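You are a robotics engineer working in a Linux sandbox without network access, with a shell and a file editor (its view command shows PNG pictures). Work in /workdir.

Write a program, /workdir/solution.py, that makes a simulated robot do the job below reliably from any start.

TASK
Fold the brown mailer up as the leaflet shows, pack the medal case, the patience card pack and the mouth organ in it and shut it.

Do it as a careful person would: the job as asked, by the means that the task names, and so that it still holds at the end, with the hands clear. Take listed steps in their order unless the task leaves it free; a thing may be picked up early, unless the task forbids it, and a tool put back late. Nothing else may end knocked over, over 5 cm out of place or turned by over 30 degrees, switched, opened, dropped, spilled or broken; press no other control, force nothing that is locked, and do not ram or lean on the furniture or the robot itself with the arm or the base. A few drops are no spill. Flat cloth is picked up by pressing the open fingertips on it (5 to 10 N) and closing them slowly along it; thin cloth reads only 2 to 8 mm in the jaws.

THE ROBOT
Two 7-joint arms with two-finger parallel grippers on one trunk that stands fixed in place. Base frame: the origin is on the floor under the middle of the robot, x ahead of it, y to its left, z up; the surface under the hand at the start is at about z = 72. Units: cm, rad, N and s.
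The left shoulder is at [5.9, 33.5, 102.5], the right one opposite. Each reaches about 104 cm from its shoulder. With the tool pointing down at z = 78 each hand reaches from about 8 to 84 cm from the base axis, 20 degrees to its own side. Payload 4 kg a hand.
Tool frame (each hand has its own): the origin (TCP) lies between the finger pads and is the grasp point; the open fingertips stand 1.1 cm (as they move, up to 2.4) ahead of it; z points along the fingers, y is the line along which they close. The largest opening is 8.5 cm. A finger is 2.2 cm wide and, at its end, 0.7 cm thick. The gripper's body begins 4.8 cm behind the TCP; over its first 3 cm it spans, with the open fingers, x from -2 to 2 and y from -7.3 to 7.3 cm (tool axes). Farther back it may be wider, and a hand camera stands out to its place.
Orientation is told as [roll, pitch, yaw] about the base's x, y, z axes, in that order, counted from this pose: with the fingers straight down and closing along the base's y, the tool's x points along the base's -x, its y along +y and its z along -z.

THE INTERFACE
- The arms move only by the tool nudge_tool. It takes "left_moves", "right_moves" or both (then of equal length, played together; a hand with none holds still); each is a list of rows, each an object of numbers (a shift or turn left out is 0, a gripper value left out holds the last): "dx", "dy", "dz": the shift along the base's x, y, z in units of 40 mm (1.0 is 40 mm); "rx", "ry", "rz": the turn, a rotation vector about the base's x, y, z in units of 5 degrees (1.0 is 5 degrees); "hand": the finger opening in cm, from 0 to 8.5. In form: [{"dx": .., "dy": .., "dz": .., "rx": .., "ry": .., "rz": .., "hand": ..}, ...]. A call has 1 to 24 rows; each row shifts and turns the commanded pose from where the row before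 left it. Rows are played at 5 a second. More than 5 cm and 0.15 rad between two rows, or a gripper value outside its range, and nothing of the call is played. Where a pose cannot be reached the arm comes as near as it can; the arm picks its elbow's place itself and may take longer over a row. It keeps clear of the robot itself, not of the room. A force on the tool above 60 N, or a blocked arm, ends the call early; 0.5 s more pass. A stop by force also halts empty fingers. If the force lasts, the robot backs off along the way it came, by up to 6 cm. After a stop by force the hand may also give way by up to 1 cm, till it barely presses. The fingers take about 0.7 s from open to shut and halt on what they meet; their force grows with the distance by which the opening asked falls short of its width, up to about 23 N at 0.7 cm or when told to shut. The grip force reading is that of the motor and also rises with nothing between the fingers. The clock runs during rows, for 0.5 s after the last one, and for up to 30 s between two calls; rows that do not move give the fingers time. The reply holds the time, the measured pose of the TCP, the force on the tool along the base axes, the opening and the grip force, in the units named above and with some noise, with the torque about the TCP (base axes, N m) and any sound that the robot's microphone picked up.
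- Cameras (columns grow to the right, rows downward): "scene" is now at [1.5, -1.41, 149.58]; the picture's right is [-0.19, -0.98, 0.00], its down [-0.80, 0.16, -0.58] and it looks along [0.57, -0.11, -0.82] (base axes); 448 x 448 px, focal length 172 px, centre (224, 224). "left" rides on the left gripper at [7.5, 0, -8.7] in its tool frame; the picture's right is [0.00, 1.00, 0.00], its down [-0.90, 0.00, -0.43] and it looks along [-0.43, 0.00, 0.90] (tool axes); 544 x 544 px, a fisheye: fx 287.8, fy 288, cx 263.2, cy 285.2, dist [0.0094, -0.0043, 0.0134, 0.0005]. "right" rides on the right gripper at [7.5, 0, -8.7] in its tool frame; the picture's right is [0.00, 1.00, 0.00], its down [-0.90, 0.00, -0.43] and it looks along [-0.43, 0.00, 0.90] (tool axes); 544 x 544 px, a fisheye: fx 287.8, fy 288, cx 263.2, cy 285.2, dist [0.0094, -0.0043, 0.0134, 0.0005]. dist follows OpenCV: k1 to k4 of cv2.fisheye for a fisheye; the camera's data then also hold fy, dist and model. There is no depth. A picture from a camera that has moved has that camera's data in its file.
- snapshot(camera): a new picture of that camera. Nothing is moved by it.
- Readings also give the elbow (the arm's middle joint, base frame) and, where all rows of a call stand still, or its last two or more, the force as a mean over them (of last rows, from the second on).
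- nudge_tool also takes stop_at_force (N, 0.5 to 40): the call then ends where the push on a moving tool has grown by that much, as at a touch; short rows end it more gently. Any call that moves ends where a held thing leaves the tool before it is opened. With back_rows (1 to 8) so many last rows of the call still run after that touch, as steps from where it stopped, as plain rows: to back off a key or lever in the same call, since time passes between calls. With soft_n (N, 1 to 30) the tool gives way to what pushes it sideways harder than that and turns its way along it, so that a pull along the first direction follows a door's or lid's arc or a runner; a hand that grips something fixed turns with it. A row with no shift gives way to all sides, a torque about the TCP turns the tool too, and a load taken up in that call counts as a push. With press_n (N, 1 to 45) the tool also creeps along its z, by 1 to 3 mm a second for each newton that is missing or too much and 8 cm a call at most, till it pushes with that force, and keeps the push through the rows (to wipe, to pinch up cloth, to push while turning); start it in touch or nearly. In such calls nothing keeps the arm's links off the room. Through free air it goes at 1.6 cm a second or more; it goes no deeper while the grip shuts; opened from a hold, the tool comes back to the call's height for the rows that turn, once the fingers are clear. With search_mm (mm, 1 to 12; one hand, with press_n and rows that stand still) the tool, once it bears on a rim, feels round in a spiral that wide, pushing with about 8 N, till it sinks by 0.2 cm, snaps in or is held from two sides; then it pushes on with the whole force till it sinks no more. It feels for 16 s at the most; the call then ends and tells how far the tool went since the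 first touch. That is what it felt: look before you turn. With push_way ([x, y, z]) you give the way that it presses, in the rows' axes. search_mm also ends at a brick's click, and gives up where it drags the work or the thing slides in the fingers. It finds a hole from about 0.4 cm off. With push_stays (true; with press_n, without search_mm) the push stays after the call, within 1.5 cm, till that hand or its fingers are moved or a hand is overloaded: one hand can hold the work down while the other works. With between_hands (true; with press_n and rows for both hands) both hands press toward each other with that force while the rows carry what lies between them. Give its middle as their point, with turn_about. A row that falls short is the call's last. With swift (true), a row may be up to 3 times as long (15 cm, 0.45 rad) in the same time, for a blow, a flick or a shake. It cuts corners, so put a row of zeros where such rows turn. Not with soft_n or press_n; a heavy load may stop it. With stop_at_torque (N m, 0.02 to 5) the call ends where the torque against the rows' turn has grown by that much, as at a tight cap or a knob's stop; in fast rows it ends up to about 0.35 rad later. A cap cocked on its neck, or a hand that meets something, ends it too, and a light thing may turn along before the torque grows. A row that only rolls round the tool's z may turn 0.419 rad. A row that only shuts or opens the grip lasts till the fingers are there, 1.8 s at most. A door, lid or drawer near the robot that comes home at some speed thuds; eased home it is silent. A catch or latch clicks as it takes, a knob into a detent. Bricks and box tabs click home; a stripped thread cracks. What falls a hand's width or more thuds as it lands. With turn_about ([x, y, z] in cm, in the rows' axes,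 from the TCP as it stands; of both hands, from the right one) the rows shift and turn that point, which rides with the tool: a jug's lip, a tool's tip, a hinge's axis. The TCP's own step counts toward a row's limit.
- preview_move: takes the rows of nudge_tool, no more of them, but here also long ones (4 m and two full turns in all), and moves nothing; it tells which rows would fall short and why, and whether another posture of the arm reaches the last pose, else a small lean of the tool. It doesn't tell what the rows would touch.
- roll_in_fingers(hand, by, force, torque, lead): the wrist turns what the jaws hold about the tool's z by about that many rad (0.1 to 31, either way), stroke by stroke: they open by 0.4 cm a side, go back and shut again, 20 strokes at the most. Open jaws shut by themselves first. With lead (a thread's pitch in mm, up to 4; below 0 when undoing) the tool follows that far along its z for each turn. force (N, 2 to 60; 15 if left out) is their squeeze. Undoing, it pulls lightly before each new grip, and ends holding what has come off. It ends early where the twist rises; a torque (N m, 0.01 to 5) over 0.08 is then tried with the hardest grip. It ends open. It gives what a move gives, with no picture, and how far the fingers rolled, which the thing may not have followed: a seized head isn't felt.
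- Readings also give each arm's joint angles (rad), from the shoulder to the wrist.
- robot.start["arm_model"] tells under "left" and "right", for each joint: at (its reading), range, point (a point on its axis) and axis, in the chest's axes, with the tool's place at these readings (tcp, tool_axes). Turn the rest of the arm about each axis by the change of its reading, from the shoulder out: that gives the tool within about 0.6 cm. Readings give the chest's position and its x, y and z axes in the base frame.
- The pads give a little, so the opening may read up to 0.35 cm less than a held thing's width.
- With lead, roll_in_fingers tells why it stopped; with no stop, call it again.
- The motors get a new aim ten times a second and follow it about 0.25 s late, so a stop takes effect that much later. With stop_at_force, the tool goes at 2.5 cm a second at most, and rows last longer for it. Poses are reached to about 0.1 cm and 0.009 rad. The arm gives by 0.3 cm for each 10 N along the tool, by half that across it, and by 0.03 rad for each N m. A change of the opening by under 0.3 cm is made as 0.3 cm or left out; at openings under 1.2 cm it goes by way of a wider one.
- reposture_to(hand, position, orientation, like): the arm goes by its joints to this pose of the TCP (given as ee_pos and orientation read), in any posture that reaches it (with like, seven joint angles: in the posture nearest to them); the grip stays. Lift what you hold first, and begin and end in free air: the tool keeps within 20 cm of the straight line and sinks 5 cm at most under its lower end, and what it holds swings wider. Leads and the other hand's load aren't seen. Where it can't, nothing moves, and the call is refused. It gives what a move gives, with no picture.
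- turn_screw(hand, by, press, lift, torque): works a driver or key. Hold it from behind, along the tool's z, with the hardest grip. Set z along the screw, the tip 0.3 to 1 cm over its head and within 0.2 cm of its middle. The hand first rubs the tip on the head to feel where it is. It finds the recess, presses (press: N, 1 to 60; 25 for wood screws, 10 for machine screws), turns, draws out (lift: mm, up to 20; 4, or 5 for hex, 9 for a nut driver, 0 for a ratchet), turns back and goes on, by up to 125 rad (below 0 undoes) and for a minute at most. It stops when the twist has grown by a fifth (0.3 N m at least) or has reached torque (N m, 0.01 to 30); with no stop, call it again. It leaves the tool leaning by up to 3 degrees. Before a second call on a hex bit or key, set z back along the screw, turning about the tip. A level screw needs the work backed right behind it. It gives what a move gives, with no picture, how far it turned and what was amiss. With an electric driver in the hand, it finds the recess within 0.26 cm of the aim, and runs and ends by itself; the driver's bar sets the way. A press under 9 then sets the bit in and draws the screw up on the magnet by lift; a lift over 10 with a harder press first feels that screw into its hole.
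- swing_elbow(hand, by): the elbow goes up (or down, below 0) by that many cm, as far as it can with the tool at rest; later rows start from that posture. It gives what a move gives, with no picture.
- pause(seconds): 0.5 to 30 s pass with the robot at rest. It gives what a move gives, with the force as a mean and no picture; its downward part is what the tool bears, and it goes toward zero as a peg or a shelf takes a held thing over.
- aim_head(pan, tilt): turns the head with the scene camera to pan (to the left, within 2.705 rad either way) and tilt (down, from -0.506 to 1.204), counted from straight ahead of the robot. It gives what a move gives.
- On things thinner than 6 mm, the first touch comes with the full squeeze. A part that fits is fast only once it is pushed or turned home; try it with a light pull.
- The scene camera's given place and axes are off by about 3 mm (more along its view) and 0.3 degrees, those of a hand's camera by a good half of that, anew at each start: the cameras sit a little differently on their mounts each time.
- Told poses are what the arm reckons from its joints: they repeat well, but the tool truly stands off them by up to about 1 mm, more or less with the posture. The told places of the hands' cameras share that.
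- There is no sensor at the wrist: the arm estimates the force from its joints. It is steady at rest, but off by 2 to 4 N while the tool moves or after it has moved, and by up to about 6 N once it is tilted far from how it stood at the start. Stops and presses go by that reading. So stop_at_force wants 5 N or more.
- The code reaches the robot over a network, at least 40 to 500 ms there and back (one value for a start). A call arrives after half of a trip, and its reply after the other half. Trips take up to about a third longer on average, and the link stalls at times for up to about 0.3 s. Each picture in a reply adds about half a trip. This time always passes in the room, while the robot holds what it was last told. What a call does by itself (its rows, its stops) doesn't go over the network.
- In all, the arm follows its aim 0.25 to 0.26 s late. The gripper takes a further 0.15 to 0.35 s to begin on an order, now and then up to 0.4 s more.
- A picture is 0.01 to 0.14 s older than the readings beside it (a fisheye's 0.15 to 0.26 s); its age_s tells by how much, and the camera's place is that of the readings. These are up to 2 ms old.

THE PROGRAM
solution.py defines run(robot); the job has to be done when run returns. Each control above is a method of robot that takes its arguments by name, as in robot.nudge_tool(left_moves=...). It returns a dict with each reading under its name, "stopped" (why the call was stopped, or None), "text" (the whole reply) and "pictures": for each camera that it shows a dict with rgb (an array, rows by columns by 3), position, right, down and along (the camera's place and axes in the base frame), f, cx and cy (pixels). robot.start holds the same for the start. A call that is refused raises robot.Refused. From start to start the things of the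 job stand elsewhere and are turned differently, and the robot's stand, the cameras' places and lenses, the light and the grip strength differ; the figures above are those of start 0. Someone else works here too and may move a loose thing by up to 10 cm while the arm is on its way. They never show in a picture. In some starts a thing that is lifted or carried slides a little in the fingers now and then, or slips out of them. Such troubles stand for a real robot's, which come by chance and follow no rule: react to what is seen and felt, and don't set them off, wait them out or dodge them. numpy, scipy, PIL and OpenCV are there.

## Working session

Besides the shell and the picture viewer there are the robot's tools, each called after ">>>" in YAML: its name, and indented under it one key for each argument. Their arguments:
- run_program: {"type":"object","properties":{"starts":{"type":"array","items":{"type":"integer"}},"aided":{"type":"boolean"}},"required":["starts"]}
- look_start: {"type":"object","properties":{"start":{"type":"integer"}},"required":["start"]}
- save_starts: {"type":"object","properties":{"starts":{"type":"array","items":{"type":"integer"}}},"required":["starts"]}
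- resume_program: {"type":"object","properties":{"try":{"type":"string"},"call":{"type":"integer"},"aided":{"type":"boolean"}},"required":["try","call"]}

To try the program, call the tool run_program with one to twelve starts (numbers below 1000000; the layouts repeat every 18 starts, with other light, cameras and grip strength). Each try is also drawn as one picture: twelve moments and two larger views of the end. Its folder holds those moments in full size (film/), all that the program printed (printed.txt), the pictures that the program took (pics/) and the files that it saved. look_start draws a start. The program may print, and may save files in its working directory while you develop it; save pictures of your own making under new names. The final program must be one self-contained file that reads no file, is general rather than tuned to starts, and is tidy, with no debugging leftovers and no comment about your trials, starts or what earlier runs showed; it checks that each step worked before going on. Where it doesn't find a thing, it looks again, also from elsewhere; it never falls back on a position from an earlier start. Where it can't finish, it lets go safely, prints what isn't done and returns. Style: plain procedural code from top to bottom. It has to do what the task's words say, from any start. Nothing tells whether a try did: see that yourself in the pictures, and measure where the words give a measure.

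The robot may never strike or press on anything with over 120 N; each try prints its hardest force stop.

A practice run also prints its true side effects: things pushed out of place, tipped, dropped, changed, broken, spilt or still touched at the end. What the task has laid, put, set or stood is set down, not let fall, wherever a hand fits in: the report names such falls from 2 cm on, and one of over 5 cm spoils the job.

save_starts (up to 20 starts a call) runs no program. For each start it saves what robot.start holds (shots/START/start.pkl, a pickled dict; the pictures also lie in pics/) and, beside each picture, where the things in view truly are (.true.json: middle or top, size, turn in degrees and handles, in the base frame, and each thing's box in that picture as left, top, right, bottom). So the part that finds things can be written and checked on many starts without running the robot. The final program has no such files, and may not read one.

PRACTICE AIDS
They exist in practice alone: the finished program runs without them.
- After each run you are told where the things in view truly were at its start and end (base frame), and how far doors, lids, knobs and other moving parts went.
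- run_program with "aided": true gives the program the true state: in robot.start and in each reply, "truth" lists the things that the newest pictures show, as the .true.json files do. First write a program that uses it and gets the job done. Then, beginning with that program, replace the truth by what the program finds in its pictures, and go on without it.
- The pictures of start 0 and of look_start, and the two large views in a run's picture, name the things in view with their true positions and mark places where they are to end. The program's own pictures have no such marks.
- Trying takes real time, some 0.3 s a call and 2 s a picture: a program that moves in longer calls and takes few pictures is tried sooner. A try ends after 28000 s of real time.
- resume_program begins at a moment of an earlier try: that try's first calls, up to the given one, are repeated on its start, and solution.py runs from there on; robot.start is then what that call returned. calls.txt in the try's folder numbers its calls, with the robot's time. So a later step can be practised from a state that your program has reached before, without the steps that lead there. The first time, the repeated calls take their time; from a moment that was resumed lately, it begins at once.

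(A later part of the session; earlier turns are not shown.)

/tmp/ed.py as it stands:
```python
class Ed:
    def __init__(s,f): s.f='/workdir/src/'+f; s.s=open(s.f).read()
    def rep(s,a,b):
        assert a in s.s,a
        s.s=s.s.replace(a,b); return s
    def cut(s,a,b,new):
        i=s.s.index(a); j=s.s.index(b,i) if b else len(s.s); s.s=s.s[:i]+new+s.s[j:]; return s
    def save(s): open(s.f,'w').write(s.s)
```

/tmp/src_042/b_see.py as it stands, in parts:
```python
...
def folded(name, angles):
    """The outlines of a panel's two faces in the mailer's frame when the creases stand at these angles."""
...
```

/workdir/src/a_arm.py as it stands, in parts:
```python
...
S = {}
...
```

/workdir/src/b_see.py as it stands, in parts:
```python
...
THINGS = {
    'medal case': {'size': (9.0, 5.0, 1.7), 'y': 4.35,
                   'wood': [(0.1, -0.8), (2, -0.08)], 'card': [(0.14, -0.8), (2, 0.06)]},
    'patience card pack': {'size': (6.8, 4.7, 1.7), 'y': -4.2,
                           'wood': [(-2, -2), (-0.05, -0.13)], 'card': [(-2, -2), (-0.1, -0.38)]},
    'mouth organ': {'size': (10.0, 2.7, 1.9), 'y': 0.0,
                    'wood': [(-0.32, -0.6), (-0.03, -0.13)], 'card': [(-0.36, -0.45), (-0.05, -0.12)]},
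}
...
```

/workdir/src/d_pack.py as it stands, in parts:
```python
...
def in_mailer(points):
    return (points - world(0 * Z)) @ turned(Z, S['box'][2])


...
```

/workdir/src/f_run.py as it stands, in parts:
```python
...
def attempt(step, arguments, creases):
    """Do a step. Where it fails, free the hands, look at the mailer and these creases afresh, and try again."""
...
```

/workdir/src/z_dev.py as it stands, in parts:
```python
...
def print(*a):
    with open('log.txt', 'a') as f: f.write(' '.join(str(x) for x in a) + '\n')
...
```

```bash
cd /workdir; echo 59; sed -n 228,290p runs/070_start59/calls.txt | cut -c1-150; echo 65; sed -n 250,300p runs/070_start65/calls.txt | cut -c1-150
```

```text
59
228 473.3 s snapshot
229 473.5 s snapshot
230 475.2 s nudge_tool
231 477.9 s nudge_tool
232 479.8 s reposture_to
233 482.6 s nudge_tool
234 483.8 s pause
235 483.9 s snapshot
236 487.1 s nudge_tool
237 488.2 s pause
238 488.4 s snapshot
239 490.0 s nudge_tool
240 491.8 s nudge_tool
241 494.3 s nudge_tool
242 496.2 s nudge_tool
243 499.6 s nudge_tool
244 501.2 s nudge_tool
245 504.0 s nudge_tool
246 507.6 s reposture_to
247 508.4 s nudge_tool
248 509.2 s nudge_tool
249 510.4 s reposture_to
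250 511.2 s nudge_tool
251 512.0 s nudge_tool
252 513.1 s reposture_to
253 515.7 s nudge_tool
254 516.8 s pause
255 517.0 s snapshot
256 517.2 s snapshot
257 518.7 s nudge_tool
258 520.7 s nudge_tool
259 521.8 s reposture_to
260 524.6 s nudge_tool
261 525.8 s pause
262 525.9 s snapshot
263 528.9 s nudge_tool
264 530.0 s pause
265 530.2 s snapshot
266 534.5 s nudge_tool
267 535.7 s pause
268 535.8 s snapshot
269 540.2 s nudge_tool
270 541.3 s pause
271 541.5 s snapshot
272 543.0 s nudge_tool
273 545.2 s nudge_tool
274 546.2 s nudge_tool
275 548.1 s nudge_tool
276 549.3 s nudge_tool
277 552.2 s nudge_tool
278 554.2 s nudge_tool
279 555.6 s nudge_tool
280 557.1 s nudge_tool
281 558.2 s nudge_tool
282 559.8 s nudge_tool
283 563.2 s nudge_tool
284 567.2 s reposture_to
285 568.0 s nudge_tool
286 569.0 s nudge_tool
287 570.1 s reposture_to
288 570.9 s nudge_tool
289 571.8 s nudge_tool
290 572.9 s reposture_to
65
250 488.3 s snapshot
251 490.6 s nudge_tool
252 491.6 s pause
253 491.7 s snapshot
254 491.8 s snapshot
255 495.1 s nudge_tool
256 500.0 s nudge_tool
257 501.1 s nudge_tool
258 502.4 s nudge_tool
259 503.6 s nudge_tool
260 504.6 s pause
261 504.6 s snapshot
262 504.8 s snapshot
263 509.8 s nudge_tool
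264 512.1 s nudge_tool
265 513.1 s pause
266 513.1 s snapshot
267 516.1 s nudge_tool
268 517.2 s pause
269 517.2 s snapshot
270 518.7 s nudge_tool
271 520.5 s nudge_tool
272 522.2 s nudge_tool
273 525.6 s nudge_tool
274 527.1 s nudge_tool
275 529.2 s nudge_tool
276 533.9 s reposture_to
277 534.6 s nudge_tool
278 535.4 s nudge_tool
279 536.5 s reposture_to
280 537.3 s nudge_tool
281 538.0 s nudge_tool
282 539.2 s reposture_to
283 542.3 s nudge_tool
284 543.3 s pause
285 543.4 s snapshot
286 543.5 s snapshot
287 545.8 s nudge_tool
288 547.8 s nudge_tool
289 548.8 s reposture_to
290 552.3 s nudge_tool
291 553.4 s pause
292 553.4 s snapshot
293 556.4 s nudge_tool
294 557.4 s pause
295 557.5 s snapshot
296 562.0 s nudge_tool
297 563.0 s pause
298 563.1 s snapshot
299 565.9 s nudge_tool
300 566.9 s pause
```

```bash
cd /workdir; python3 - <<'E'
import sys; sys.path.insert(0,'/tmp')
from ed import Ed
e=Ed('b_see.py'); e.rep("[(-0.32, -0.6), (-0.03, -0.13)]","[(-0.32, -0.6), (-0.02, -0.13)]"); e.save()
E
./mk <<'E'
folded(robot)
print({n: TR.get(n, {}).get('centre') for n in THINGS}, S['box'])
for name in THINGS:
    if name in TR and not (np.abs(in_mailer(np.array(TR[name]['centre']))[:2]) < (6, 10)).all():
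        print('PACK', name, TR[name]['centre'], TR[name]['yaw'], TR[name]['tilt'])
        attempt(pack, (name,), ())
print('DONE')
E
```

```text
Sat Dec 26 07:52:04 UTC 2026
```

>>> resume_program:
  try: "070_start61"
  call: 244
  aided: true

```text
start 61: the program ran to its end; ended at 609 s after 95 calls; force stops 0; side effects: none; picture: runs/071_start61/film.png
truly, at the start (base frame, cm): brown mailer middle [57.0, 36.0, 72.1], turned -100.0 degrees; medal case middle [65.7, -0.3, 74.0], turned 3.0 degrees; brown mailer inside top [57.4, 35.9, 72.3], turned -100.0 degrees; patience card pack middle [66.5, -10.1, 74.0], turned -11.0 degrees; mouth organ middle [65.9, -19.6, 74.1], turned 5.0 degrees; yellow job board middle [66.0, -10.1, 72.6], turned -1.0 degrees; brown mailer front wall middle [47.6, 37.7, 72.1], turned to 0.0 degrees (shut 90.0, open 0.0); brown mailer left front ear middle [50.0, 49.6, 72.1], turned to -0.0 degrees (shut 90.0, open 0.0); brown mailer left outer wall middle [59.5, 49.2, 72.1], turned to -0.0 degrees (shut 90.0, open 0.0); brown mailer left wall top middle [60.2, 53.2, 72.1], turned to 0.0 degrees (shut 90.0, open 0.0); brown mailer back wall middle [66.4, 34.2, 72.1], turned to -0.0 degrees (shut 90.0, open 0.0); brown mailer right front ear middle [45.5, 25.7, 72.1], turned to -0.0 degrees (shut 90.0, open 0.0); brown mailer left back ear middle [68.5, 46.2, 72.1], turned to 0.0 degrees (shut 90.0, open 0.0); brown mailer left inner wall middle [60.9, 57.0, 72.1], turned to 0.0 degrees (shut 90.0, open 0.0); brown mailer right outer wall middle [54.5, 22.7, 72.1], turned to -0.0 degrees (shut 90.0, open 0.0); brown mailer right inner wall middle [53.1, 14.9, 72.1], turned to 0.0 degrees (shut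 90.0, open 0.0)
truly, at the end (base frame, cm): brown mailer middle [49.2, 19.9, 72.1], turned -91.0 degrees; medal case middle [49.5, 24.6, 73.1], turned -2.0 degrees; brown mailer inside top [49.6, 19.9, 72.3], turned -91.0 degrees; patience card pack middle [49.2, 15.9, 73.1], turned 0.0 degrees; mouth organ middle [49.4, 20.2, 73.2], turned -1.0 degrees; brown mailer right wall top middle [49.1, 10.4, 79.5], turned to 85.2 degrees (shut 90.0, open 0.0); brown mailer right lid wing middle [55.1, 8.5, 85.2], turned to 0.2 degrees (shut 90.0, open 0.0); brown mailer right outer wall middle [49.1, 10.1, 75.8], turned to 89.6 degrees (shut 90.0, open 0.0); brown mailer right front ear middle [45.9, 10.5, 75.7], turned to 89.5 degrees (shut 90.0, open 0.0); brown mailer right inner wall middle [49.1, 10.8, 75.9], turned to 94.2 degrees (shut 90.0, open 0.0); brown mailer right back ear middle [52.4, 10.4, 75.7], turned to 89.5 degrees (shut 90.0, open 0.0); brown mailer lid middle [55.2, 19.9, 85.2], turned to 0.3 degrees (shut 90.0, open 0.0); brown mailer front wall middle [43.3, 20.0, 75.8], turned to 89.9 degrees (shut 90.0, open 0.0); brown mailer back wall middle [55.1, 19.9, 75.8], turned to 89.5 degrees (shut 90.0, open 0.0); brown mailer tuck flap middle [55.2, 19.9, 94.2], turned to 0.8 degrees (shut 90.0, open 0.0); yellow job board middle [66.0, -10.1, 72.6], turned -1.0 degrees
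truly, parts that move: brown mailer front wall turns from 90 (shut) to 0 (open) degrees: 0 at the start, 0 to 158.2 on the way, 89.9 at the end; brown mailer left front ear turns from 90 (shut) to 0 (open) degrees: -0 at the start, -68 to 145.6 on the way, 89.5 at the end; brown mailer left outer wall turns from 90 (shut) to 0 (open) degrees: -0 at the start, -0.1 to 90 on the way, 89.6 at the end; brown mailer left wall top turns from 90 (shut) to 0 (open) degrees: 0 at the start, 0 to 98.1 on the way, 91.4 at the end; brown mailer back wall turns from 90 (shut) to 0 (open) degrees: -0 at the start, -0 to 134 on the way, 89.5 at the end; brown mailer right front ear turns from 90 (shut) to 0 (open) degrees: -0 at the start, -68 to 146.9 on the way, 89.5 at the end; brown mailer left back ear turns from 90 (shut) to 0 (open) degrees: 0 at the start, 0 to 142.4 on the way, 89.5 at the end; brown mailer left inner wall turns from 90 (shut) to 0 (open) degrees: 0 at the start, 0 to 109.7 on the way, 88.1 at the end
```

>>> resume_program:
  try: "070_start59"
  call: 259
  aided: true

```text
start 59: the program ran to its end; ended at 661 s after 83 calls; force stops 0; side effects: none; picture: runs/072_start59/film.png
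truly, at the start (base frame, cm): brown mailer middle [54.1, 14.7, 72.1], turned -62.0 degrees; medal case middle [66.9, -33.2, 74.0], turned 130.0 degrees; brown mailer inside top [54.4, 14.9, 72.3], turned -62.0 degrees; patience card pack middle [74.3, -26.7, 74.0], turned 116.0 degrees; mouth organ middle [82.2, -21.4, 74.1], turned 132.0 degrees; brown mailer front wall middle [45.7, 10.1, 72.1], turned to 0.0 degrees (shut 90.0, open 0.0); brown mailer back wall middle [62.5, 19.2, 72.1], turned to -0.0 degrees (shut 90.0, open 0.0); brown mailer left outer wall middle [47.6, 26.5, 72.1], turned to -0.0 degrees (shut 90.0, open 0.0); brown mailer left front ear middle [40.0, 20.9, 72.1], turned to -0.0 degrees (shut 90.0, open 0.0); brown mailer right outer wall middle [60.5, 2.8, 72.1], turned to -0.0 degrees (shut 90.0, open 0.0); brown mailer left back ear middle [56.6, 29.8, 72.1], turned to 0.0 degrees (shut 90.0, open 0.0); brown mailer right front ear middle [51.6, -0.5, 72.1], turned to -0.0 degrees (shut 90.0, open 0.0); brown mailer left wall top middle [45.7, 30.1, 72.1], turned to 0.0 degrees (shut 90.0, open 0.0); brown mailer right back ear middle [68.1, 8.5, 72.1], turned to 0.0 degrees (shut 90.0, open 0.0); brown mailer right wall top middle [62.4, -0.7, 72.1], turned to 0.0 degrees (shut 90.0, open 0.0); brown mailer left inner wall middle [43.9, 33.5, 72.1], turned to 0.0 degrees (shut 90.0, open 0.0)
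truly, at the end (base frame, cm): brown mailer middle [49.2, 20.0, 72.1], turned -90.0 degrees; medal case middle [49.7, 25.0, 73.1], turned 177.0 degrees; brown mailer inside top [49.6, 20.0, 72.3], turned -90.0 degrees; patience card pack middle [49.5, 15.4, 73.1], turned 178.0 degrees; mouth organ middle [49.6, 20.2, 73.2], turned 179.0 degrees; brown mailer right wall top middle [49.2, 10.5, 79.5], turned to 90.1 degrees (shut 90.0, open 0.0); brown mailer right lid wing middle [55.2, 8.5, 85.2], turned to 0.1 degrees (shut 90.0, open 0.0); brown mailer right outer wall middle [49.2, 10.2, 75.8], turned to 89.6 degrees (shut 90.0, open 0.0); brown mailer right front ear middle [45.9, 10.5, 75.7], turned to 89.5 degrees (shut 90.0, open 0.0); brown mailer right inner wall middle [49.2, 10.9, 75.9], turned to 89.4 degrees (shut 90.0, open 0.0); brown mailer right back ear middle [52.5, 10.5, 75.7], turned to 89.5 degrees (shut 90.0, open 0.0); brown mailer lid middle [55.2, 20.0, 85.2], turned to 0.2 degrees (shut 90.0, open 0.0); brown mailer front wall middle [43.3, 20.0, 75.8], turned to 90.2 degrees (shut 90.0, open 0.0); brown mailer back wall middle [55.2, 20.0, 75.8], turned to 89.4 degrees (shut 90.0, open 0.0); brown mailer tuck flap middle [55.2, 20.0, 94.2], turned to 1.1 degrees (shut 90.0, open 0.0); brown mailer left lid wing middle [55.3, 31.4, 85.2], turned to 0.1 degrees (shut 90.0, open 0.0)
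truly, parts that move: brown mailer front wall turns from 90 (shut) to 0 (open) degrees: 0 at the start, 0 to 158.7 on the way, 90.2 at the end; brown mailer back wall turns from 90 (shut) to 0 (open) degrees: -0 at the start, -0 to 134.4 on the way, 89.4 at the end; brown mailer left outer wall turns from 90 (shut) to 0 (open) degrees: -0 at the start, -0.1 to 90 on the way, 89.6 at the end; brown mailer left front ear turns from 90 (shut) to 0 (open) degrees: -0 at the start, -69.7 to 147.2 on the way, 89.5 at the end; brown mailer right outer wall turns from 90 (shut) to 0 (open) degrees: -0 at the start, -0 to 90.2 on the way, 89.6 at the end; brown mailer left back ear turns from 90 (shut) to 0 (open) degrees: 0 at the start, -0.4 to 141.2 on the way, 89.5 at the end; brown mailer right front ear turns from 90 (shut) to 0 (open) degrees: -0 at the start, -69.7 to 148.9 on the way, 89.5 at the end; brown mailer left wall top turns from 90 (shut) to 0 (open) degrees: 0 at the start, 0 to 98.4 on the way, 87.5 at the end
```

```bash
cd /workdir; cat runs/071_start61/log.txt | cut -c1-220; echo; cat runs/072_start59/log.txt | cut -c1-220
```

```text
{'medal case': [49.2, 24.4, 73.1], 'patience card pack': [67.3, -0.7, 74.0], 'mouth organ': [65.9, -19.6, 74.1]} [49. 20.  0.]
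PACK patience card pack [67.3, -0.7, 74.0] -10.0 0
   see_t patie [67.3, -0.7, 74.0] -10.0 tilt 0 m0.45 off 0.2,0.3,-2 z1.2
  [take_front_wall] 483s [49.0, 20.0, 0.0] was 0,0,0 saw -0.2,0,0 m .29 
  [stand_mailer] 495s [49.1, 33.0, -0.0] was -0.1,0,0 saw -0.3,-0.1,-0 m .29 
   grasp patie [67.3, -0.7, 74.0] -10.0 tilt 0 m0.47 off 0.2,0.3,-0 z1.2
   grasp patie [67.3, -0.7, 74.0] -10.0 tilt 0 m0.45 off 0.2,0.3,-0 z1.2
  [take_front_wall] 525s [49.1, 33.0, 0.0] was -0.2,-0.1,-0 saw -0.2,-0.1,-0 m .34 
  [stand_mailer] 536s [49.2, 19.9, -1.0] was -0.2,0.1,1 saw -0.2,0.1,0 m .30 
  [put_in] 548s [49.2, 19.9, -1.0] was -0.2,0.1,1 saw 0.1,0.4,1 m .33 
  [put_in] 553s [49.2, 19.9, -1.0] was -0.2,0.1,1 saw 0,0.4,1 m .22 
   <gene patie [49.1, 19.0, 82.9] -1.0 tilt 17 m0.40 off 0.1,0.0,1 z10.0
  [check_inside] 565s [49.2, 19.9, -1.0] was -0.1,0.3,1 saw 0,0.4,1 m .21 
   check patie [49.2, 15.9, 73.1] 0.0 tilt 0 m0.42 off 0.1,0.4,-0 z0.3
PACK mouth organ [65.9, -19.6, 74.1] 5.0 0
   see_t mouth [65.9, -19.6, 74.1] 5.0 tilt 0 m0.39 off 0.1,0.5,-1 z1.2
   grasp mouth [65.9, -19.6, 74.1] 5.0 tilt 0 m0.42 off 0.1,0.5,-0 z1.2
   grasp mouth [65.9, -19.6, 74.1] 5.0 tilt 0 m0.42 off 0.0,0.5,-0 z1.2
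  [put_in] 587s [49.2, 19.9, -1.0] was 0,0.3,1 saw 0,0.4,1 m .33 
  [put_in] 591s [49.2, 19.9, -1.0] was 0,0.3,1 saw 0,0.4,1 m .16 .16 
NOTE put_in ["stopped in row 9 (right hand): the force on the tool changed by as much as was asked; the commanded pose now lies on the row's lin"]
  [check_inside] 605s [49.2, 19.9, -1.0] was 0,0.4,1 saw 0,0.4,0 m .19 .19 
   check mouth [49.4, 20.2, 73.2] -1.0 tilt 0 m0.24 off -0.0,0.3,1 z0.3
DONE
edge 40.0 cpu 15

{'medal case': [49.5, 24.4, 73.1], 'patience card pack': [82.4, -19.8, 74.0], 'mouth organ': [86.5, -20.5, 74.1]} [49.2 20.   0. ]
PACK patience card pack [82.4, -19.8, 74.0] 109.0 0
NOTE find_thing ['right hand out of reach, approached as far as the arm can: row 5 (row 5: joint 4 at its end (1 is at the shoulder); short by 3.3 c']
   see_t patie [82.4, -19.8, 74.0] 109.0 tilt 0 m0.32 off 0.5,0.8,-2 z0.0
   see_t mouth [86.5, -20.5, 74.1] 109.0 tilt 0 m0.28 off 0.5,0.2,0 z0.0
CROWDED -1
NOTE draw_aside ["stopped in row 6 (right hand): the force on the tool changed by as much as was asked; the commanded pose now lies on the row's lin"]
DRAWN [[82.4, -19.8, 74.0], [74.6, -27.1, 72.6]] [[80.4, -20.6, 74.0], [74.6, -27.1, 72.6]]
   see_t patie [80.4, -20.6, 74.0] 109.0 tilt 0 m0.46 off 0.1,0.2,-1 z1.2
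   see_t mouth [86.6, -20.5, 74.1] 109.0 tilt 0 m0.26 off 0.6,0.4,-1 z0.0
   grasp patie [80.4, -20.6, 74.0] 109.0 tilt 0 m0.49 off -0.0,0.3,-1 z1.2
   grasp patie [80.4, -20.6, 74.0] 109.0 tilt 0 m0.46 off -0.0,0.3,-0 z1.2
  [put_in] 573s [49.2, 20.0, 0.0] was 0,0,0 saw 0.1,0,-1 m .29 
  [put_in] 578s [49.2, 20.0, -0.0] was 0,0,0 saw 0,0.1,-1 m .17 .17 
   <gene patie [49.5, 18.7, 82.6] 180.0 tilt 26 m0.40 off -0.1,-0.4,-1 z9.2
  [check_inside] 595s [49.2, 20.0, 0.0] was 0,0.1,-0 saw 0.1,0.1,-1 m .17 .17 
   check patie [49.5, 15.8, 73.1] 177.0 tilt 0 m0.44 off -0.0,0.1,0 z0.3
PACK mouth organ [86.6, -20.5, 74.1] 109.0 0
NOTE find_thing ['right hand out of reach, approached as far as the arm can: row 5 (row 5: joint 4 at its end (1 is at the shoulder); short by 3.0 c']
   see_t mouth [86.6, -20.5, 74.1] 109.0 tilt 0 m0.36 off 0.4,-0.4,-1 z0.0
   grasp mouth [86.6, -20.5, 74.1] 109.0 tilt 0 m0.32 off 0.4,0.3,-1 z0.0
   grasp mouth [86.6, -20.5, 74.1] 109.0 tilt 0 m0.29 off 0.1,0.4,-0 z0.0
  [put_in] 631s [49.2, 20.0, 0.0] was 0,0.1,-1 saw 0,0.1,-1 m .31 
  [put_in] 636s [49.2, 20.0, -0.0] was 0,0.1,-1 saw -0.1,0.2,-0 m .17 .17 
NOTE put_in ["stopped in row 9 (right hand): the force on the tool changed by as much as was asked; the commanded pose now lies on the row's lin"]
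  [check_inside] 654s [49.2, 20.0, -0.0] was 0,0.1,-1 saw 0,0.1,-1 m .18 .18 
   check mouth [49.6, 20.2, 73.2] 179.0 tilt 0 m0.28 off 0.1,0.2,1 z0.3
DONE
edge 40.2 cpu 32
```

>>> resume_program:
  try: "070_start65"
  call: 289
  aided: true

```text
start 65: the program ran to its end; ended at 597 s after 32 calls; force stops 0; side effects: none; picture: runs/073_start65/film.png
truly, at the start (base frame, cm): brown mailer middle [59.6, 22.3, 72.1], turned -76.0 degrees; medal case middle [50.8, -24.0, 74.0], turned 66.0 degrees; brown mailer inside top [60.0, 22.4, 72.3], turned -76.0 degrees; patience card pack middle [59.8, -27.9, 74.0], turned 52.0 degrees; mouth organ middle [68.0, -32.8, 74.1], turned 68.0 degrees; yellow job board middle [59.6, -28.3, 72.6], turned 62.0 degrees; brown mailer front wall middle [50.4, 20.0, 72.1], turned to 0.0 degrees (shut 90.0, open 0.0); brown mailer left front ear middle [47.5, 31.8, 72.1], turned to -0.0 degrees (shut 90.0, open 0.0); brown mailer left outer wall middle [56.3, 35.4, 72.1], turned to -0.0 degrees (shut 90.0, open 0.0); brown mailer right front ear middle [53.4, 8.3, 72.1], turned to -0.0 degrees (shut 90.0, open 0.0); brown mailer left wall top middle [55.3, 39.3, 72.1], turned to 0.0 degrees (shut 90.0, open 0.0); brown mailer right outer wall middle [62.9, 9.2, 72.1], turned to -0.0 degrees (shut 90.0, open 0.0); brown mailer back wall middle [68.9, 24.6, 72.1], turned to -0.0 degrees (shut 90.0, open 0.0); brown mailer left inner wall middle [54.4, 43.1, 72.1], turned to 0.0 degrees (shut 90.0, open 0.0); brown mailer left back ear middle [65.8, 36.4, 72.1], turned to 0.0 degrees (shut 90.0, open 0.0); brown mailer right wall top middle [63.9, 5.4, 72.1], turned to 0.0 degrees (shut 90.0, open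 0.0)
truly, at the end (base frame, cm): brown mailer middle [49.3, 19.9, 72.1], turned -90.0 degrees; medal case middle [49.7, 24.9, 73.1], turned -1.0 degrees; brown mailer inside top [49.7, 19.9, 72.3], turned -90.0 degrees; patience card pack middle [49.5, 15.8, 73.1], turned 0.0 degrees; mouth organ middle [49.6, 20.3, 73.6], turned 0.0 degrees; brown mailer right wall top middle [49.3, 10.4, 79.5], turned to 89.7 degrees (shut 90.0, open 0.0); brown mailer right lid wing middle [55.2, 8.4, 85.2], turned to 0.1 degrees (shut 90.0, open 0.0); brown mailer right outer wall middle [49.3, 10.0, 75.8], turned to 89.6 degrees (shut 90.0, open 0.0); brown mailer right front ear middle [46.0, 10.4, 75.7], turned to 89.5 degrees (shut 90.0, open 0.0); brown mailer right inner wall middle [49.3, 10.7, 75.9], turned to 89.8 degrees (shut 90.0, open 0.0); brown mailer right back ear middle [52.6, 10.4, 75.7], turned to 89.5 degrees (shut 90.0, open 0.0); brown mailer lid middle [55.3, 19.9, 85.2], turned to 0.4 degrees (shut 90.0, open 0.0); brown mailer front wall middle [43.4, 19.9, 75.8], turned to 90.2 degrees (shut 90.0, open 0.0); brown mailer back wall middle [55.2, 19.9, 75.8], turned to 89.5 degrees (shut 90.0, open 0.0); brown mailer tuck flap middle [55.2, 19.9, 94.2], turned to 1.1 degrees (shut 90.0, open 0.0); brown mailer left lid wing middle [55.3, 31.3, 85.2], turned to 0.1 degrees (shut 90.0, open 0.0)
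truly, parts that move: brown mailer front wall turns from 90 (shut) to 0 (open) degrees: 0 at the start, 0 to 158.8 on the way, 90.2 at the end; brown mailer left front ear turns from 90 (shut) to 0 (open) degrees: -0 at the start, -70 to 149 on the way, 89.5 at the end; brown mailer left outer wall turns from 90 (shut) to 0 (open) degrees: -0 at the start, -0.1 to 90 on the way, 89.6 at the end; brown mailer right front ear turns from 90 (shut) to 0 (open) degrees: -0 at the start, -70 to 145.2 on the way, 89.5 at the end; brown mailer left wall top turns from 90 (shut) to 0 (open) degrees: 0 at the start, 0 to 98.5 on the way, 88.9 at the end; brown mailer right outer wall turns from 90 (shut) to 0 (open) degrees: -0 at the start, -0 to 90.1 on the way, 89.6 at the end; brown mailer back wall turns from 90 (shut) to 0 (open) degrees: -0 at the start, -0.1 to 134.6 on the way, 89.5 at the end; brown mailer left inner wall turns from 90 (shut) to 0 (open) degrees: 0 at the start, 0 to 108.5 on the way, 90.5 at the end
```

```bash
cd /workdir; cat runs/073_start65/log.txt | cut -c1-220
```

```text
{'medal case': [49.7, 24.6, 73.1], 'patience card pack': [49.5, 16.0, 73.1], 'mouth organ': [64.7, -32.7, 74.5]} [49.3 19.9  0. ]
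PACK mouth organ [64.7, -32.7, 74.5] 65.0 90
   see_t mouth [64.7, -32.7, 74.5] 65.0 tilt 90 m0.41 off 0.2,-0.2,0 z1.2
   grasp mouth [64.7, -32.7, 74.5] 65.0 tilt 90 m0.56 off 0.0,0.0,-0 z1.2
   grasp mouth [64.7, -32.7, 74.5] 65.0 tilt 90 m0.54 off 0.0,0.0,0 z1.2
  [put_in] 572s [49.3, 19.9, -0.0] was 0,0,0 saw 0,0.3,0 m .28 
  [put_in] 576s [49.3, 19.9, 0.0] was 0,0,0 saw 0.1,0.5,-0 m .17 .17 
   <gene mouth [49.5, 19.8, 82.7] 0.0 tilt 90 m0.33 off -0.7,0.1,1 z8.4
  [check_inside] 592s [49.3, 19.9, -0.0] was 0.1,0.3,-0 saw 0.1,0.4,-1 m .16 .16 
   check mouth [49.6, 20.3, 73.6] 0.0 tilt 90 m0.49 off 0.0,-0.1,-0 z0.3
DONE
edge 40.3 cpu 12
```

>>> resume_program:
  try: "070_start65"
  call: 263
  aided: true

```text
start 65: the program ran to its end; ended at 571 s after 42 calls; force stops 0; side effects: none; picture: runs/074_start65/film.png
truly, at the start (base frame, cm): brown mailer middle [59.6, 22.3, 72.1], turned -76.0 degrees; medal case middle [50.8, -24.0, 74.0], turned 66.0 degrees; brown mailer inside top [60.0, 22.4, 72.3], turned -76.0 degrees; patience card pack middle [59.8, -27.9, 74.0], turned 52.0 degrees; mouth organ middle [68.0, -32.8, 74.1], turned 68.0 degrees; yellow job board middle [59.6, -28.3, 72.6], turned 62.0 degrees; brown mailer front wall middle [50.4, 20.0, 72.1], turned to 0.0 degrees (shut 90.0, open 0.0); brown mailer left front ear middle [47.5, 31.8, 72.1], turned to -0.0 degrees (shut 90.0, open 0.0); brown mailer left outer wall middle [56.3, 35.4, 72.1], turned to -0.0 degrees (shut 90.0, open 0.0); brown mailer right front ear middle [53.4, 8.3, 72.1], turned to -0.0 degrees (shut 90.0, open 0.0); brown mailer left wall top middle [55.3, 39.3, 72.1], turned to 0.0 degrees (shut 90.0, open 0.0); brown mailer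 right outer wall middle [62.9, 9.2, 72.1], turned to -0.0 degrees (shut 90.0, open 0.0); brown mailer back wall middle [68.9, 24.6, 72.1], turned to -0.0 degrees (shut 90.0, open 0.0); brown mailer left inner wall middle [54.4, 43.1, 72.1], turned to 0.0 degrees (shut 90.0, open 0.0); brown mailer left back ear middle [65.8, 36.4, 72.1], turned to 0.0 degrees (shut 90.0, open 0.0); brown mailer right wall top middle [63.9, 5.4, 72.1], turned to 0.0 degrees (shut 90.0, open 0.0)
truly, at the end (base frame, cm): brown mailer middle [49.3, 19.9, 72.1], turned -90.0 degrees; medal case middle [49.7, 25.1, 73.1], turned -2.0 degrees; brown mailer inside top [49.7, 19.9, 72.3], turned -90.0 degrees; patience card pack middle [49.5, 15.2, 73.1], turned 1.0 degrees; mouth organ middle [49.5, 20.2, 73.2], turned 0.0 degrees; brown mailer right wall top middle [49.3, 10.4, 79.5], turned to 89.7 degrees (shut 90.0, open 0.0); brown mailer right lid wing middle [55.2, 8.4, 85.2], turned to 0.1 degrees (shut 90.0, open 0.0); brown mailer right outer wall middle [49.3, 10.0, 75.8], turned to 89.6 degrees (shut 90.0, open 0.0); brown mailer right front ear middle [46.0, 10.4, 75.7], turned to 89.5 degrees (shut 90.0, open 0.0); brown mailer right inner wall middle [49.3, 10.7, 75.9], turned to 89.8 degrees (shut 90.0, open 0.0); brown mailer right back ear middle [52.6, 10.4, 75.7], turned to 89.5 degrees (shut 90.0, open 0.0); brown mailer lid middle [55.3, 19.9, 85.2], turned to 0.4 degrees (shut 90.0, open 0.0); brown mailer front wall middle [43.4, 19.9, 75.8], turned to 90.2 degrees (shut 90.0, open 0.0); brown mailer back wall middle [55.2, 19.9, 75.8], turned to 89.5 degrees (shut 90.0, open 0.0); brown mailer tuck flap middle [55.2, 19.9, 94.2], turned to 1.1 degrees (shut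 90.0, open 0.0); brown mailer left lid wing middle [55.3, 31.3, 85.2], turned to 0.1 degrees (shut 90.0, open 0.0)
truly, parts that move: brown mailer front wall turns from 90 (shut) to 0 (open) degrees: 0 at the start, 0 to 158.8 on the way, 90.2 at the end; brown mailer left front ear turns from 90 (shut) to 0 (open) degrees: -0 at the start, -70 to 149 on the way, 89.5 at the end; brown mailer left outer wall turns from 90 (shut) to 0 (open) degrees: -0 at the start, -0.1 to 90 on the way, 89.6 at the end; brown mailer right front ear turns from 90 (shut) to 0 (open) degrees: -0 at the start, -70 to 145.2 on the way, 89.5 at the end; brown mailer left wall top turns from 90 (shut) to 0 (open) degrees: 0 at the start, 0 to 98.5 on the way, 88.9 at the end; brown mailer right outer wall turns from 90 (shut) to 0 (open) degrees: -0 at the start, -0 to 90.1 on the way, 89.6 at the end; brown mailer back wall turns from 90 (shut) to 0 (open) degrees: -0 at the start, -0.1 to 134.6 on the way, 89.5 at the end; brown mailer left inner wall turns from 90 (shut) to 0 (open) degrees: 0 at the start, 0 to 108.5 on the way, 90.5 at the end
```

```bash
cd /workdir; cat runs/074_start65/log.txt | cut -c1-220
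```

```text
{'medal case': [49.7, 24.6, 73.1], 'patience card pack': [49.5, 16.0, 73.1], 'mouth organ': [68.0, -32.8, 74.1]} [49.3 19.9  0. ]
PACK mouth organ [68.0, -32.8, 74.1] 68.0 0
   see_t mouth [68.0, -32.8, 74.1] 68.0 tilt 0 m0.42 off 0.2,-0.2,0 z1.2
   grasp mouth [63.0, -32.0, 74.1] 64.0 tilt 0 m0.08 off 2.8,-0.3,2 z1.2
   see_t mouth [63.0, -32.0, 74.1] 64.0 tilt 0 m0.43 off 0.1,-0.1,-0 z1.2
   grasp mouth [63.0, -32.0, 74.1] 64.0 tilt 0 m0.47 off 0.0,0.1,-0 z1.2
   grasp mouth [63.0, -32.0, 74.1] 64.0 tilt 0 m0.45 off 0.0,0.1,-0 z1.2
  [put_in] 546s [49.3, 19.9, 0.0] was 0,0,0 saw 0.2,0.2,1 m .27 
  [put_in] 550s [49.3, 19.9, 0.0] was 0,0,0 saw 0.1,0.4,-0 m .17 .17 
   <gene mouth [49.4, 19.9, 82.2] 0.0 tilt 0 m0.32 off 0.0,0.0,-1 z9.7
NOTE put_in ["stopped in row 9 (right hand): the force on the tool changed by as much as was asked; the commanded pose now lies on the row's lin"]
  [check_inside] 565s [49.3, 19.9, -0.0] was 0.1,0.2,-0 saw 0.1,0.4,-1 m .16 .16 
   check mouth [49.5, 20.2, 73.2] 0.0 tilt 0 m0.32 off 0.0,-0.1,-1 z0.3
DONE
edge 40.3 cpu 16
```

```bash
cd /workdir; cat src/[a-f]_*.py > solution.py; cp solution.py dev/final_075.py; python3 -m py_compile solution.py; python3 - <<'E'
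import ast,re
s=open('/workdir/solution.py').read(); t=ast.parse(s)
names=[n.name for n in t.body if isinstance(n,(ast.FunctionDef,ast.ClassDef))]
for n in t.body:
    if isinstance(n,ast.Assign):
        for x in ast.walk(n.targets[0]):
            if isinstance(x,ast.Name): names.append(x.id)
print([n for n in names if len(re.findall(r'\b'+n+r'\b',s))<2]); print(len(s.splitlines()), max(map(len,s.splitlines())))
E
```

```text
[]
1244 125
```

>>> run_program:
  starts: [69,70,71,72,74,75,76,77,78,79,80,81]

```text
start 69: the program ran to its end; ended at 666 s after 295 calls; force stops 0; side effects: none; picture: runs/075_start69/film.png
truly, at the start (base frame, cm): brown mailer middle [60.6, 25.7, 72.1], turned -106.0 degrees; medal case middle [55.4, -21.7, 74.0], turned 125.0 degrees; brown mailer inside top [61.0, 25.6, 72.3], turned -106.0 degrees; patience card pack middle [63.3, -15.9, 74.0], turned 111.0 degrees; mouth organ middle [71.7, -11.4, 74.1], turned 127.0 degrees; brown mailer front wall middle [51.5, 28.3, 72.1], turned to 0.0 degrees (shut 90.0, open 0.0); brown mailer left front ear middle [54.8, 40.0, 72.1], turned to -0.0 degrees (shut 90.0, open 0.0); brown mailer left outer wall middle [64.3, 38.7, 72.1], turned to -0.0 degrees (shut 90.0, open 0.0); brown mailer left wall top middle [65.4, 42.6, 72.1], turned to 0.0 degrees (shut 90.0, open 0.0); yellow job board middle [63.6, -16.3, 72.6], turned 121.0 degrees; brown mailer right front ear middle [48.3, 16.6, 72.1], turned to -0.0 degrees (shut 90.0, open 0.0); brown mailer back wall middle [69.8, 23.2, 72.1], turned to -0.0 degrees (shut 90.0, open 0.0); brown mailer left inner wall middle [66.4, 46.4, 72.1], turned to 0.0 degrees (shut 90.0, open 0.0); brown mailer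 left back ear middle [73.0, 34.9, 72.1], turned to 0.0 degrees (shut 90.0, open 0.0); brown mailer right outer wall middle [57.0, 12.7, 72.1], turned to -0.0 degrees (shut 90.0, open 0.0); brown mailer right wall top middle [55.9, 8.9, 72.1], turned to 0.0 degrees (shut 90.0, open 0.0)
truly, at the end (base frame, cm): brown mailer left wall top middle [49.2, 29.8, 79.5], turned to 84.7 degrees (shut 90.0, open 0.0); brown mailer left outer wall middle [49.2, 30.1, 75.8], turned to 89.6 degrees (shut 90.0, open 0.0); brown mailer lid middle [49.1, 20.3, 79.2], turned to 91.3 degrees (shut 90.0, open 0.0); brown mailer front wall middle [43.2, 20.3, 75.8], turned to 89.3 degrees (shut 90.0, open 0.0); brown mailer right wall top middle [49.0, 10.7, 79.5], turned to 89.6 degrees (shut 90.0, open 0.0); brown mailer right inner wall middle [49.0, 11.1, 75.9], turned to 89.9 degrees (shut 90.0, open 0.0); brown mailer right outer wall middle [49.0, 10.4, 75.8], turned to 89.6 degrees (shut 90.0, open 0.0); yellow job board middle [63.6, -16.3, 72.6], turned 121.0 degrees
truly, parts that move: brown mailer front wall turns from 90 (shut) to 0 (open) degrees: 0 at the start, 0 to 155.7 on the way, 89.3 at the end; brown mailer left front ear turns from 90 (shut) to 0 (open) degrees: -0 at the start, -59.9 to 147.1 on the way, 89.5 at the end; brown mailer left outer wall turns from 90 (shut) to 0 (open) degrees: -0 at the start, -0.1 to 90 on the way, 89.6 at the end; brown mailer left wall top turns from 90 (shut) to 0 (open) degrees: 0 at the start, 0 to 98.9 on the way, 84.7 at the end; brown mailer right front ear turns from 90 (shut) to 0 (open) degrees: -0 at the start, -59.9 to 149.2 on the way, 89.5 at the end; brown mailer back wall turns from 90 (shut) to 0 (open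) degrees: -0 at the start, -0 to 134.3 on the way, 91 at the end; brown mailer left inner wall turns from 90 (shut) to 0 (open) degrees: 0 at the start, 0 to 110.5 on the way, 94.8 at the end; brown mailer left back ear turns from 90 (shut) to 0 (open) degrees: 0 at the start, -0.2 to 142.9 on the way, 89.5 at the end
The mailer is folded, packed and shut.

start 70: the program ran to its end; ended at 854 s after 344 calls; force stops 0; side effects: none; picture: runs/075_start70/film.png
truly, at the start (base frame, cm): brown mailer middle [62.6, 30.6, 72.1], turned -43.0 degrees; medal case middle [74.5, -9.0, 74.0], turned -104.0 degrees; brown mailer inside top [62.8, 30.9, 72.3], turned -43.0 degrees; patience card pack middle [64.9, -6.8, 74.0], turned -118.0 degrees; mouth organ middle [56.0, -3.3, 74.1], turned -102.0 degrees; brown mailer left front ear middle [47.3, 32.1, 72.1], turned to -0.0 degrees (shut 90.0, open 0.0); brown mailer left outer wall middle [52.8, 39.9, 72.1], turned to -0.0 degrees (shut 90.0, open 0.0); brown mailer front wall middle [56.0, 23.7, 72.1], turned to 0.0 degrees (shut 90.0, open 0.0); brown mailer left wall top middle [49.9, 42.6, 72.1], turned to 0.0 degrees (shut 90.0, open 0.0); yellow job board middle [65.1, -6.3, 72.6], turned -108.0 degrees; brown mailer left inner wall middle [47.0, 45.3, 72.1], turned to 0.0 degrees (shut 90.0, open 0.0); brown mailer left back ear middle [60.2, 45.8, 72.1], turned to 0.0 degrees (shut 90.0, open 0.0); brown mailer back wall middle [69.1, 37.5, 72.1], turned to -0.0 degrees (shut 90.0, open 0.0); brown mailer right front ear middle [64.9, 15.4, 72.1], turned to -0.0 degrees (shut 90.0, open 0.0); brown mailer right outer wall middle [72.4, 21.3, 72.1], turned to -0.0 degrees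 (shut 90.0, open 0.0); brown mailer left lid wing middle [67.3, 52.2, 72.1], turned to 0.0 degrees (shut 90.0, open 0.0)
truly, at the end (base frame, cm): brown mailer left wall top middle [48.6, 29.3, 79.5], turned to 86.2 degrees (shut 90.0, open 0.0); brown mailer left outer wall middle [48.6, 29.6, 75.8], turned to 89.6 degrees (shut 90.0, open 0.0); brown mailer lid middle [48.8, 19.7, 79.2], turned to 91.3 degrees (shut 90.0, open 0.0); brown mailer front wall middle [42.8, 19.7, 75.8], turned to 89.3 degrees (shut 90.0, open 0.0); brown mailer right wall top middle [48.9, 10.2, 79.5], turned to 84.9 degrees (shut 90.0, open 0.0); brown mailer right inner wall middle [48.9, 10.6, 75.9], turned to 94.5 degrees (shut 90.0, open 0.0); brown mailer right outer wall middle [48.9, 9.9, 75.8], turned to 89.6 degrees (shut 90.0, open 0.0); yellow job board middle [65.1, -6.3, 72.6], turned -108.0 degrees
truly, parts that move: brown mailer left front ear turns from 90 (shut) to 0 (open) degrees: -0 at the start, -63.5 to 144.2 on the way, 89.5 at the end; brown mailer left outer wall turns from 90 (shut) to 0 (open) degrees: -0 at the start, -0.1 to 90 on the way, 89.6 at the end; brown mailer front wall turns from 90 (shut) to 0 (open) degrees: 0 at the start, 0 to 156.8 on the way, 89.3 at the end; brown mailer left wall top turns from 90 (shut) to 0 (open) degrees: 0 at the start, 0 to 98.2 on the way, 86.2 at the end; brown mailer left inner wall turns from 90 (shut) to 0 (open) degrees: 0 at the start, 0 to 106.8 on the way, 93.2 at the end; brown mailer left back ear turns from 90 (shut) to 0 (open) degrees: 0 at the start, -0.4 to 141.9 on the way, 89.5 at the end; brown mailer back wall turns from 90 (shut) to 0 (open) degrees: -0 at the start, -0 to 134.5 on the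 way, 91 at the end; brown mailer right front ear turns from 90 (shut) to 0 (open) degrees: -0 at the start, -63.5 to 147.7 on the way, 89.5 at the end
The mailer is folded, packed and shut.

start 71: the program ran to its end; ended at 645 s after 293 calls; force stops 0; side effects: none; picture: runs/075_start71/film.png
truly, at the start (base frame, cm): brown mailer middle [57.9, 20.6, 72.1], turned -71.0 degrees; medal case middle [74.9, -20.5, 74.0], turned -98.0 degrees; brown mailer inside top [58.3, 20.7, 72.3], turned -71.0 degrees; patience card pack middle [65.1, -19.4, 74.0], turned -112.0 degrees; mouth organ middle [55.9, -17.0, 74.1], turned -96.0 degrees; brown mailer left outer wall middle [53.6, 33.3, 72.1], turned to -0.0 degrees (shut 90.0, open 0.0); brown mailer left wall top middle [52.4, 37.1, 72.1], turned to 0.0 degrees (shut 90.0, open 0.0); brown mailer left back ear middle [63.0, 35.1, 72.1], turned to 0.0 degrees (shut 90.0, open 0.0); brown mailer left front ear middle [45.1, 29.1, 72.1], turned to -0.0 degrees (shut 90.0, open 0.0); brown mailer back wall middle [67.0, 23.6, 72.1], turned to -0.0 degrees (shut 90.0, open 0.0); brown mailer front wall middle [48.9, 17.5, 72.1], turned to 0.0 degrees (shut 90.0, open 0.0); brown mailer left inner wall middle [51.1, 40.8, 72.1], turned to 0.0 degrees (shut 90.0, open 0.0); brown mailer left lid wing middle [72.2, 37.4, 72.1], turned to 0.0 degrees (shut 90.0, open 0.0); brown mailer lid middle [75.9, 26.6, 72.1], turned to -0.0 degrees (shut 90.0, open 0.0); yellow job board middle [65.2, -18.9, 72.6], turned -102.0 degrees; brown mailer right outer wall middle [62.2, 7.8, 72.1], turned to -0.0 degrees (shut 90.0, open 0.0)
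truly, at the end (base frame, cm): brown mailer left wall top middle [49.0, 29.6, 79.5], turned to 86.3 degrees (shut 90.0, open 0.0); brown mailer left outer wall middle [49.0, 30.0, 75.8], turned to 89.6 degrees (shut 90.0, open 0.0); brown mailer left lid wing middle [49.2, 28.6, 76.5], turned to 93.9 degrees (shut 90.0, open 0.0); brown mailer lid middle [49.1, 20.1, 79.2], turned to 91.3 degrees (shut 90.0, open 0.0); brown mailer front wall middle [43.1, 20.1, 75.8], turned to 89.3 degrees (shut 90.0, open 0.0); brown mailer right wall top middle [49.1, 10.6, 79.5], turned to 85.1 degrees (shut 90.0, open 0.0); brown mailer right inner wall middle [49.1, 11.0, 75.9], turned to 94.3 degrees (shut 90.0, open 0.0); brown mailer right outer wall middle [49.1, 10.3, 75.8], turned to 89.6 degrees (shut 90.0, open 0.0); yellow job board middle [65.2, -18.9, 72.6], turned -102.0 degrees
truly, parts that move: brown mailer left outer wall turns from 90 (shut) to 0 (open) degrees: -0 at the start, -0.1 to 90 on the way, 89.6 at the end; brown mailer left wall top turns from 90 (shut) to 0 (open) degrees: 0 at the start, 0 to 98.2 on the way, 86.3 at the end; brown mailer left back ear turns from 90 (shut) to 0 (open) degrees: 0 at the start, -0.4 to 140.9 on the way, 89.5 at the end; brown mailer left front ear turns from 90 (shut) to 0 (open) degrees: -0 at the start, -68 to 145.8 on the way, 89.5 at the end; brown mailer back wall turns from 90 (shut) to 0 (open) degrees: -0 at the start, -0 to 134.3 on the way, 91 at the end; brown mailer front wall turns from 90 (shut) to 0 (open) degrees: 0 at the start, 0 to 158.2 on the way, 89.3 at the end; brown mailer left inner wall turns from 90 (shut) to 0 (open) degrees: 0 at the start, 0 to 108.7 on the way, 93.2 at the end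; brown mailer left lid wing turns from 90 (shut) to 0 (open) degrees: 0 at the start, -0.2 to 162 on the way, 93.9 at the end
The mailer is folded, packed and shut.

start 72: the program ran to its end; ended at 623 s after 295 calls; force stops 0; side effects: none; picture: runs/075_start72/film.png
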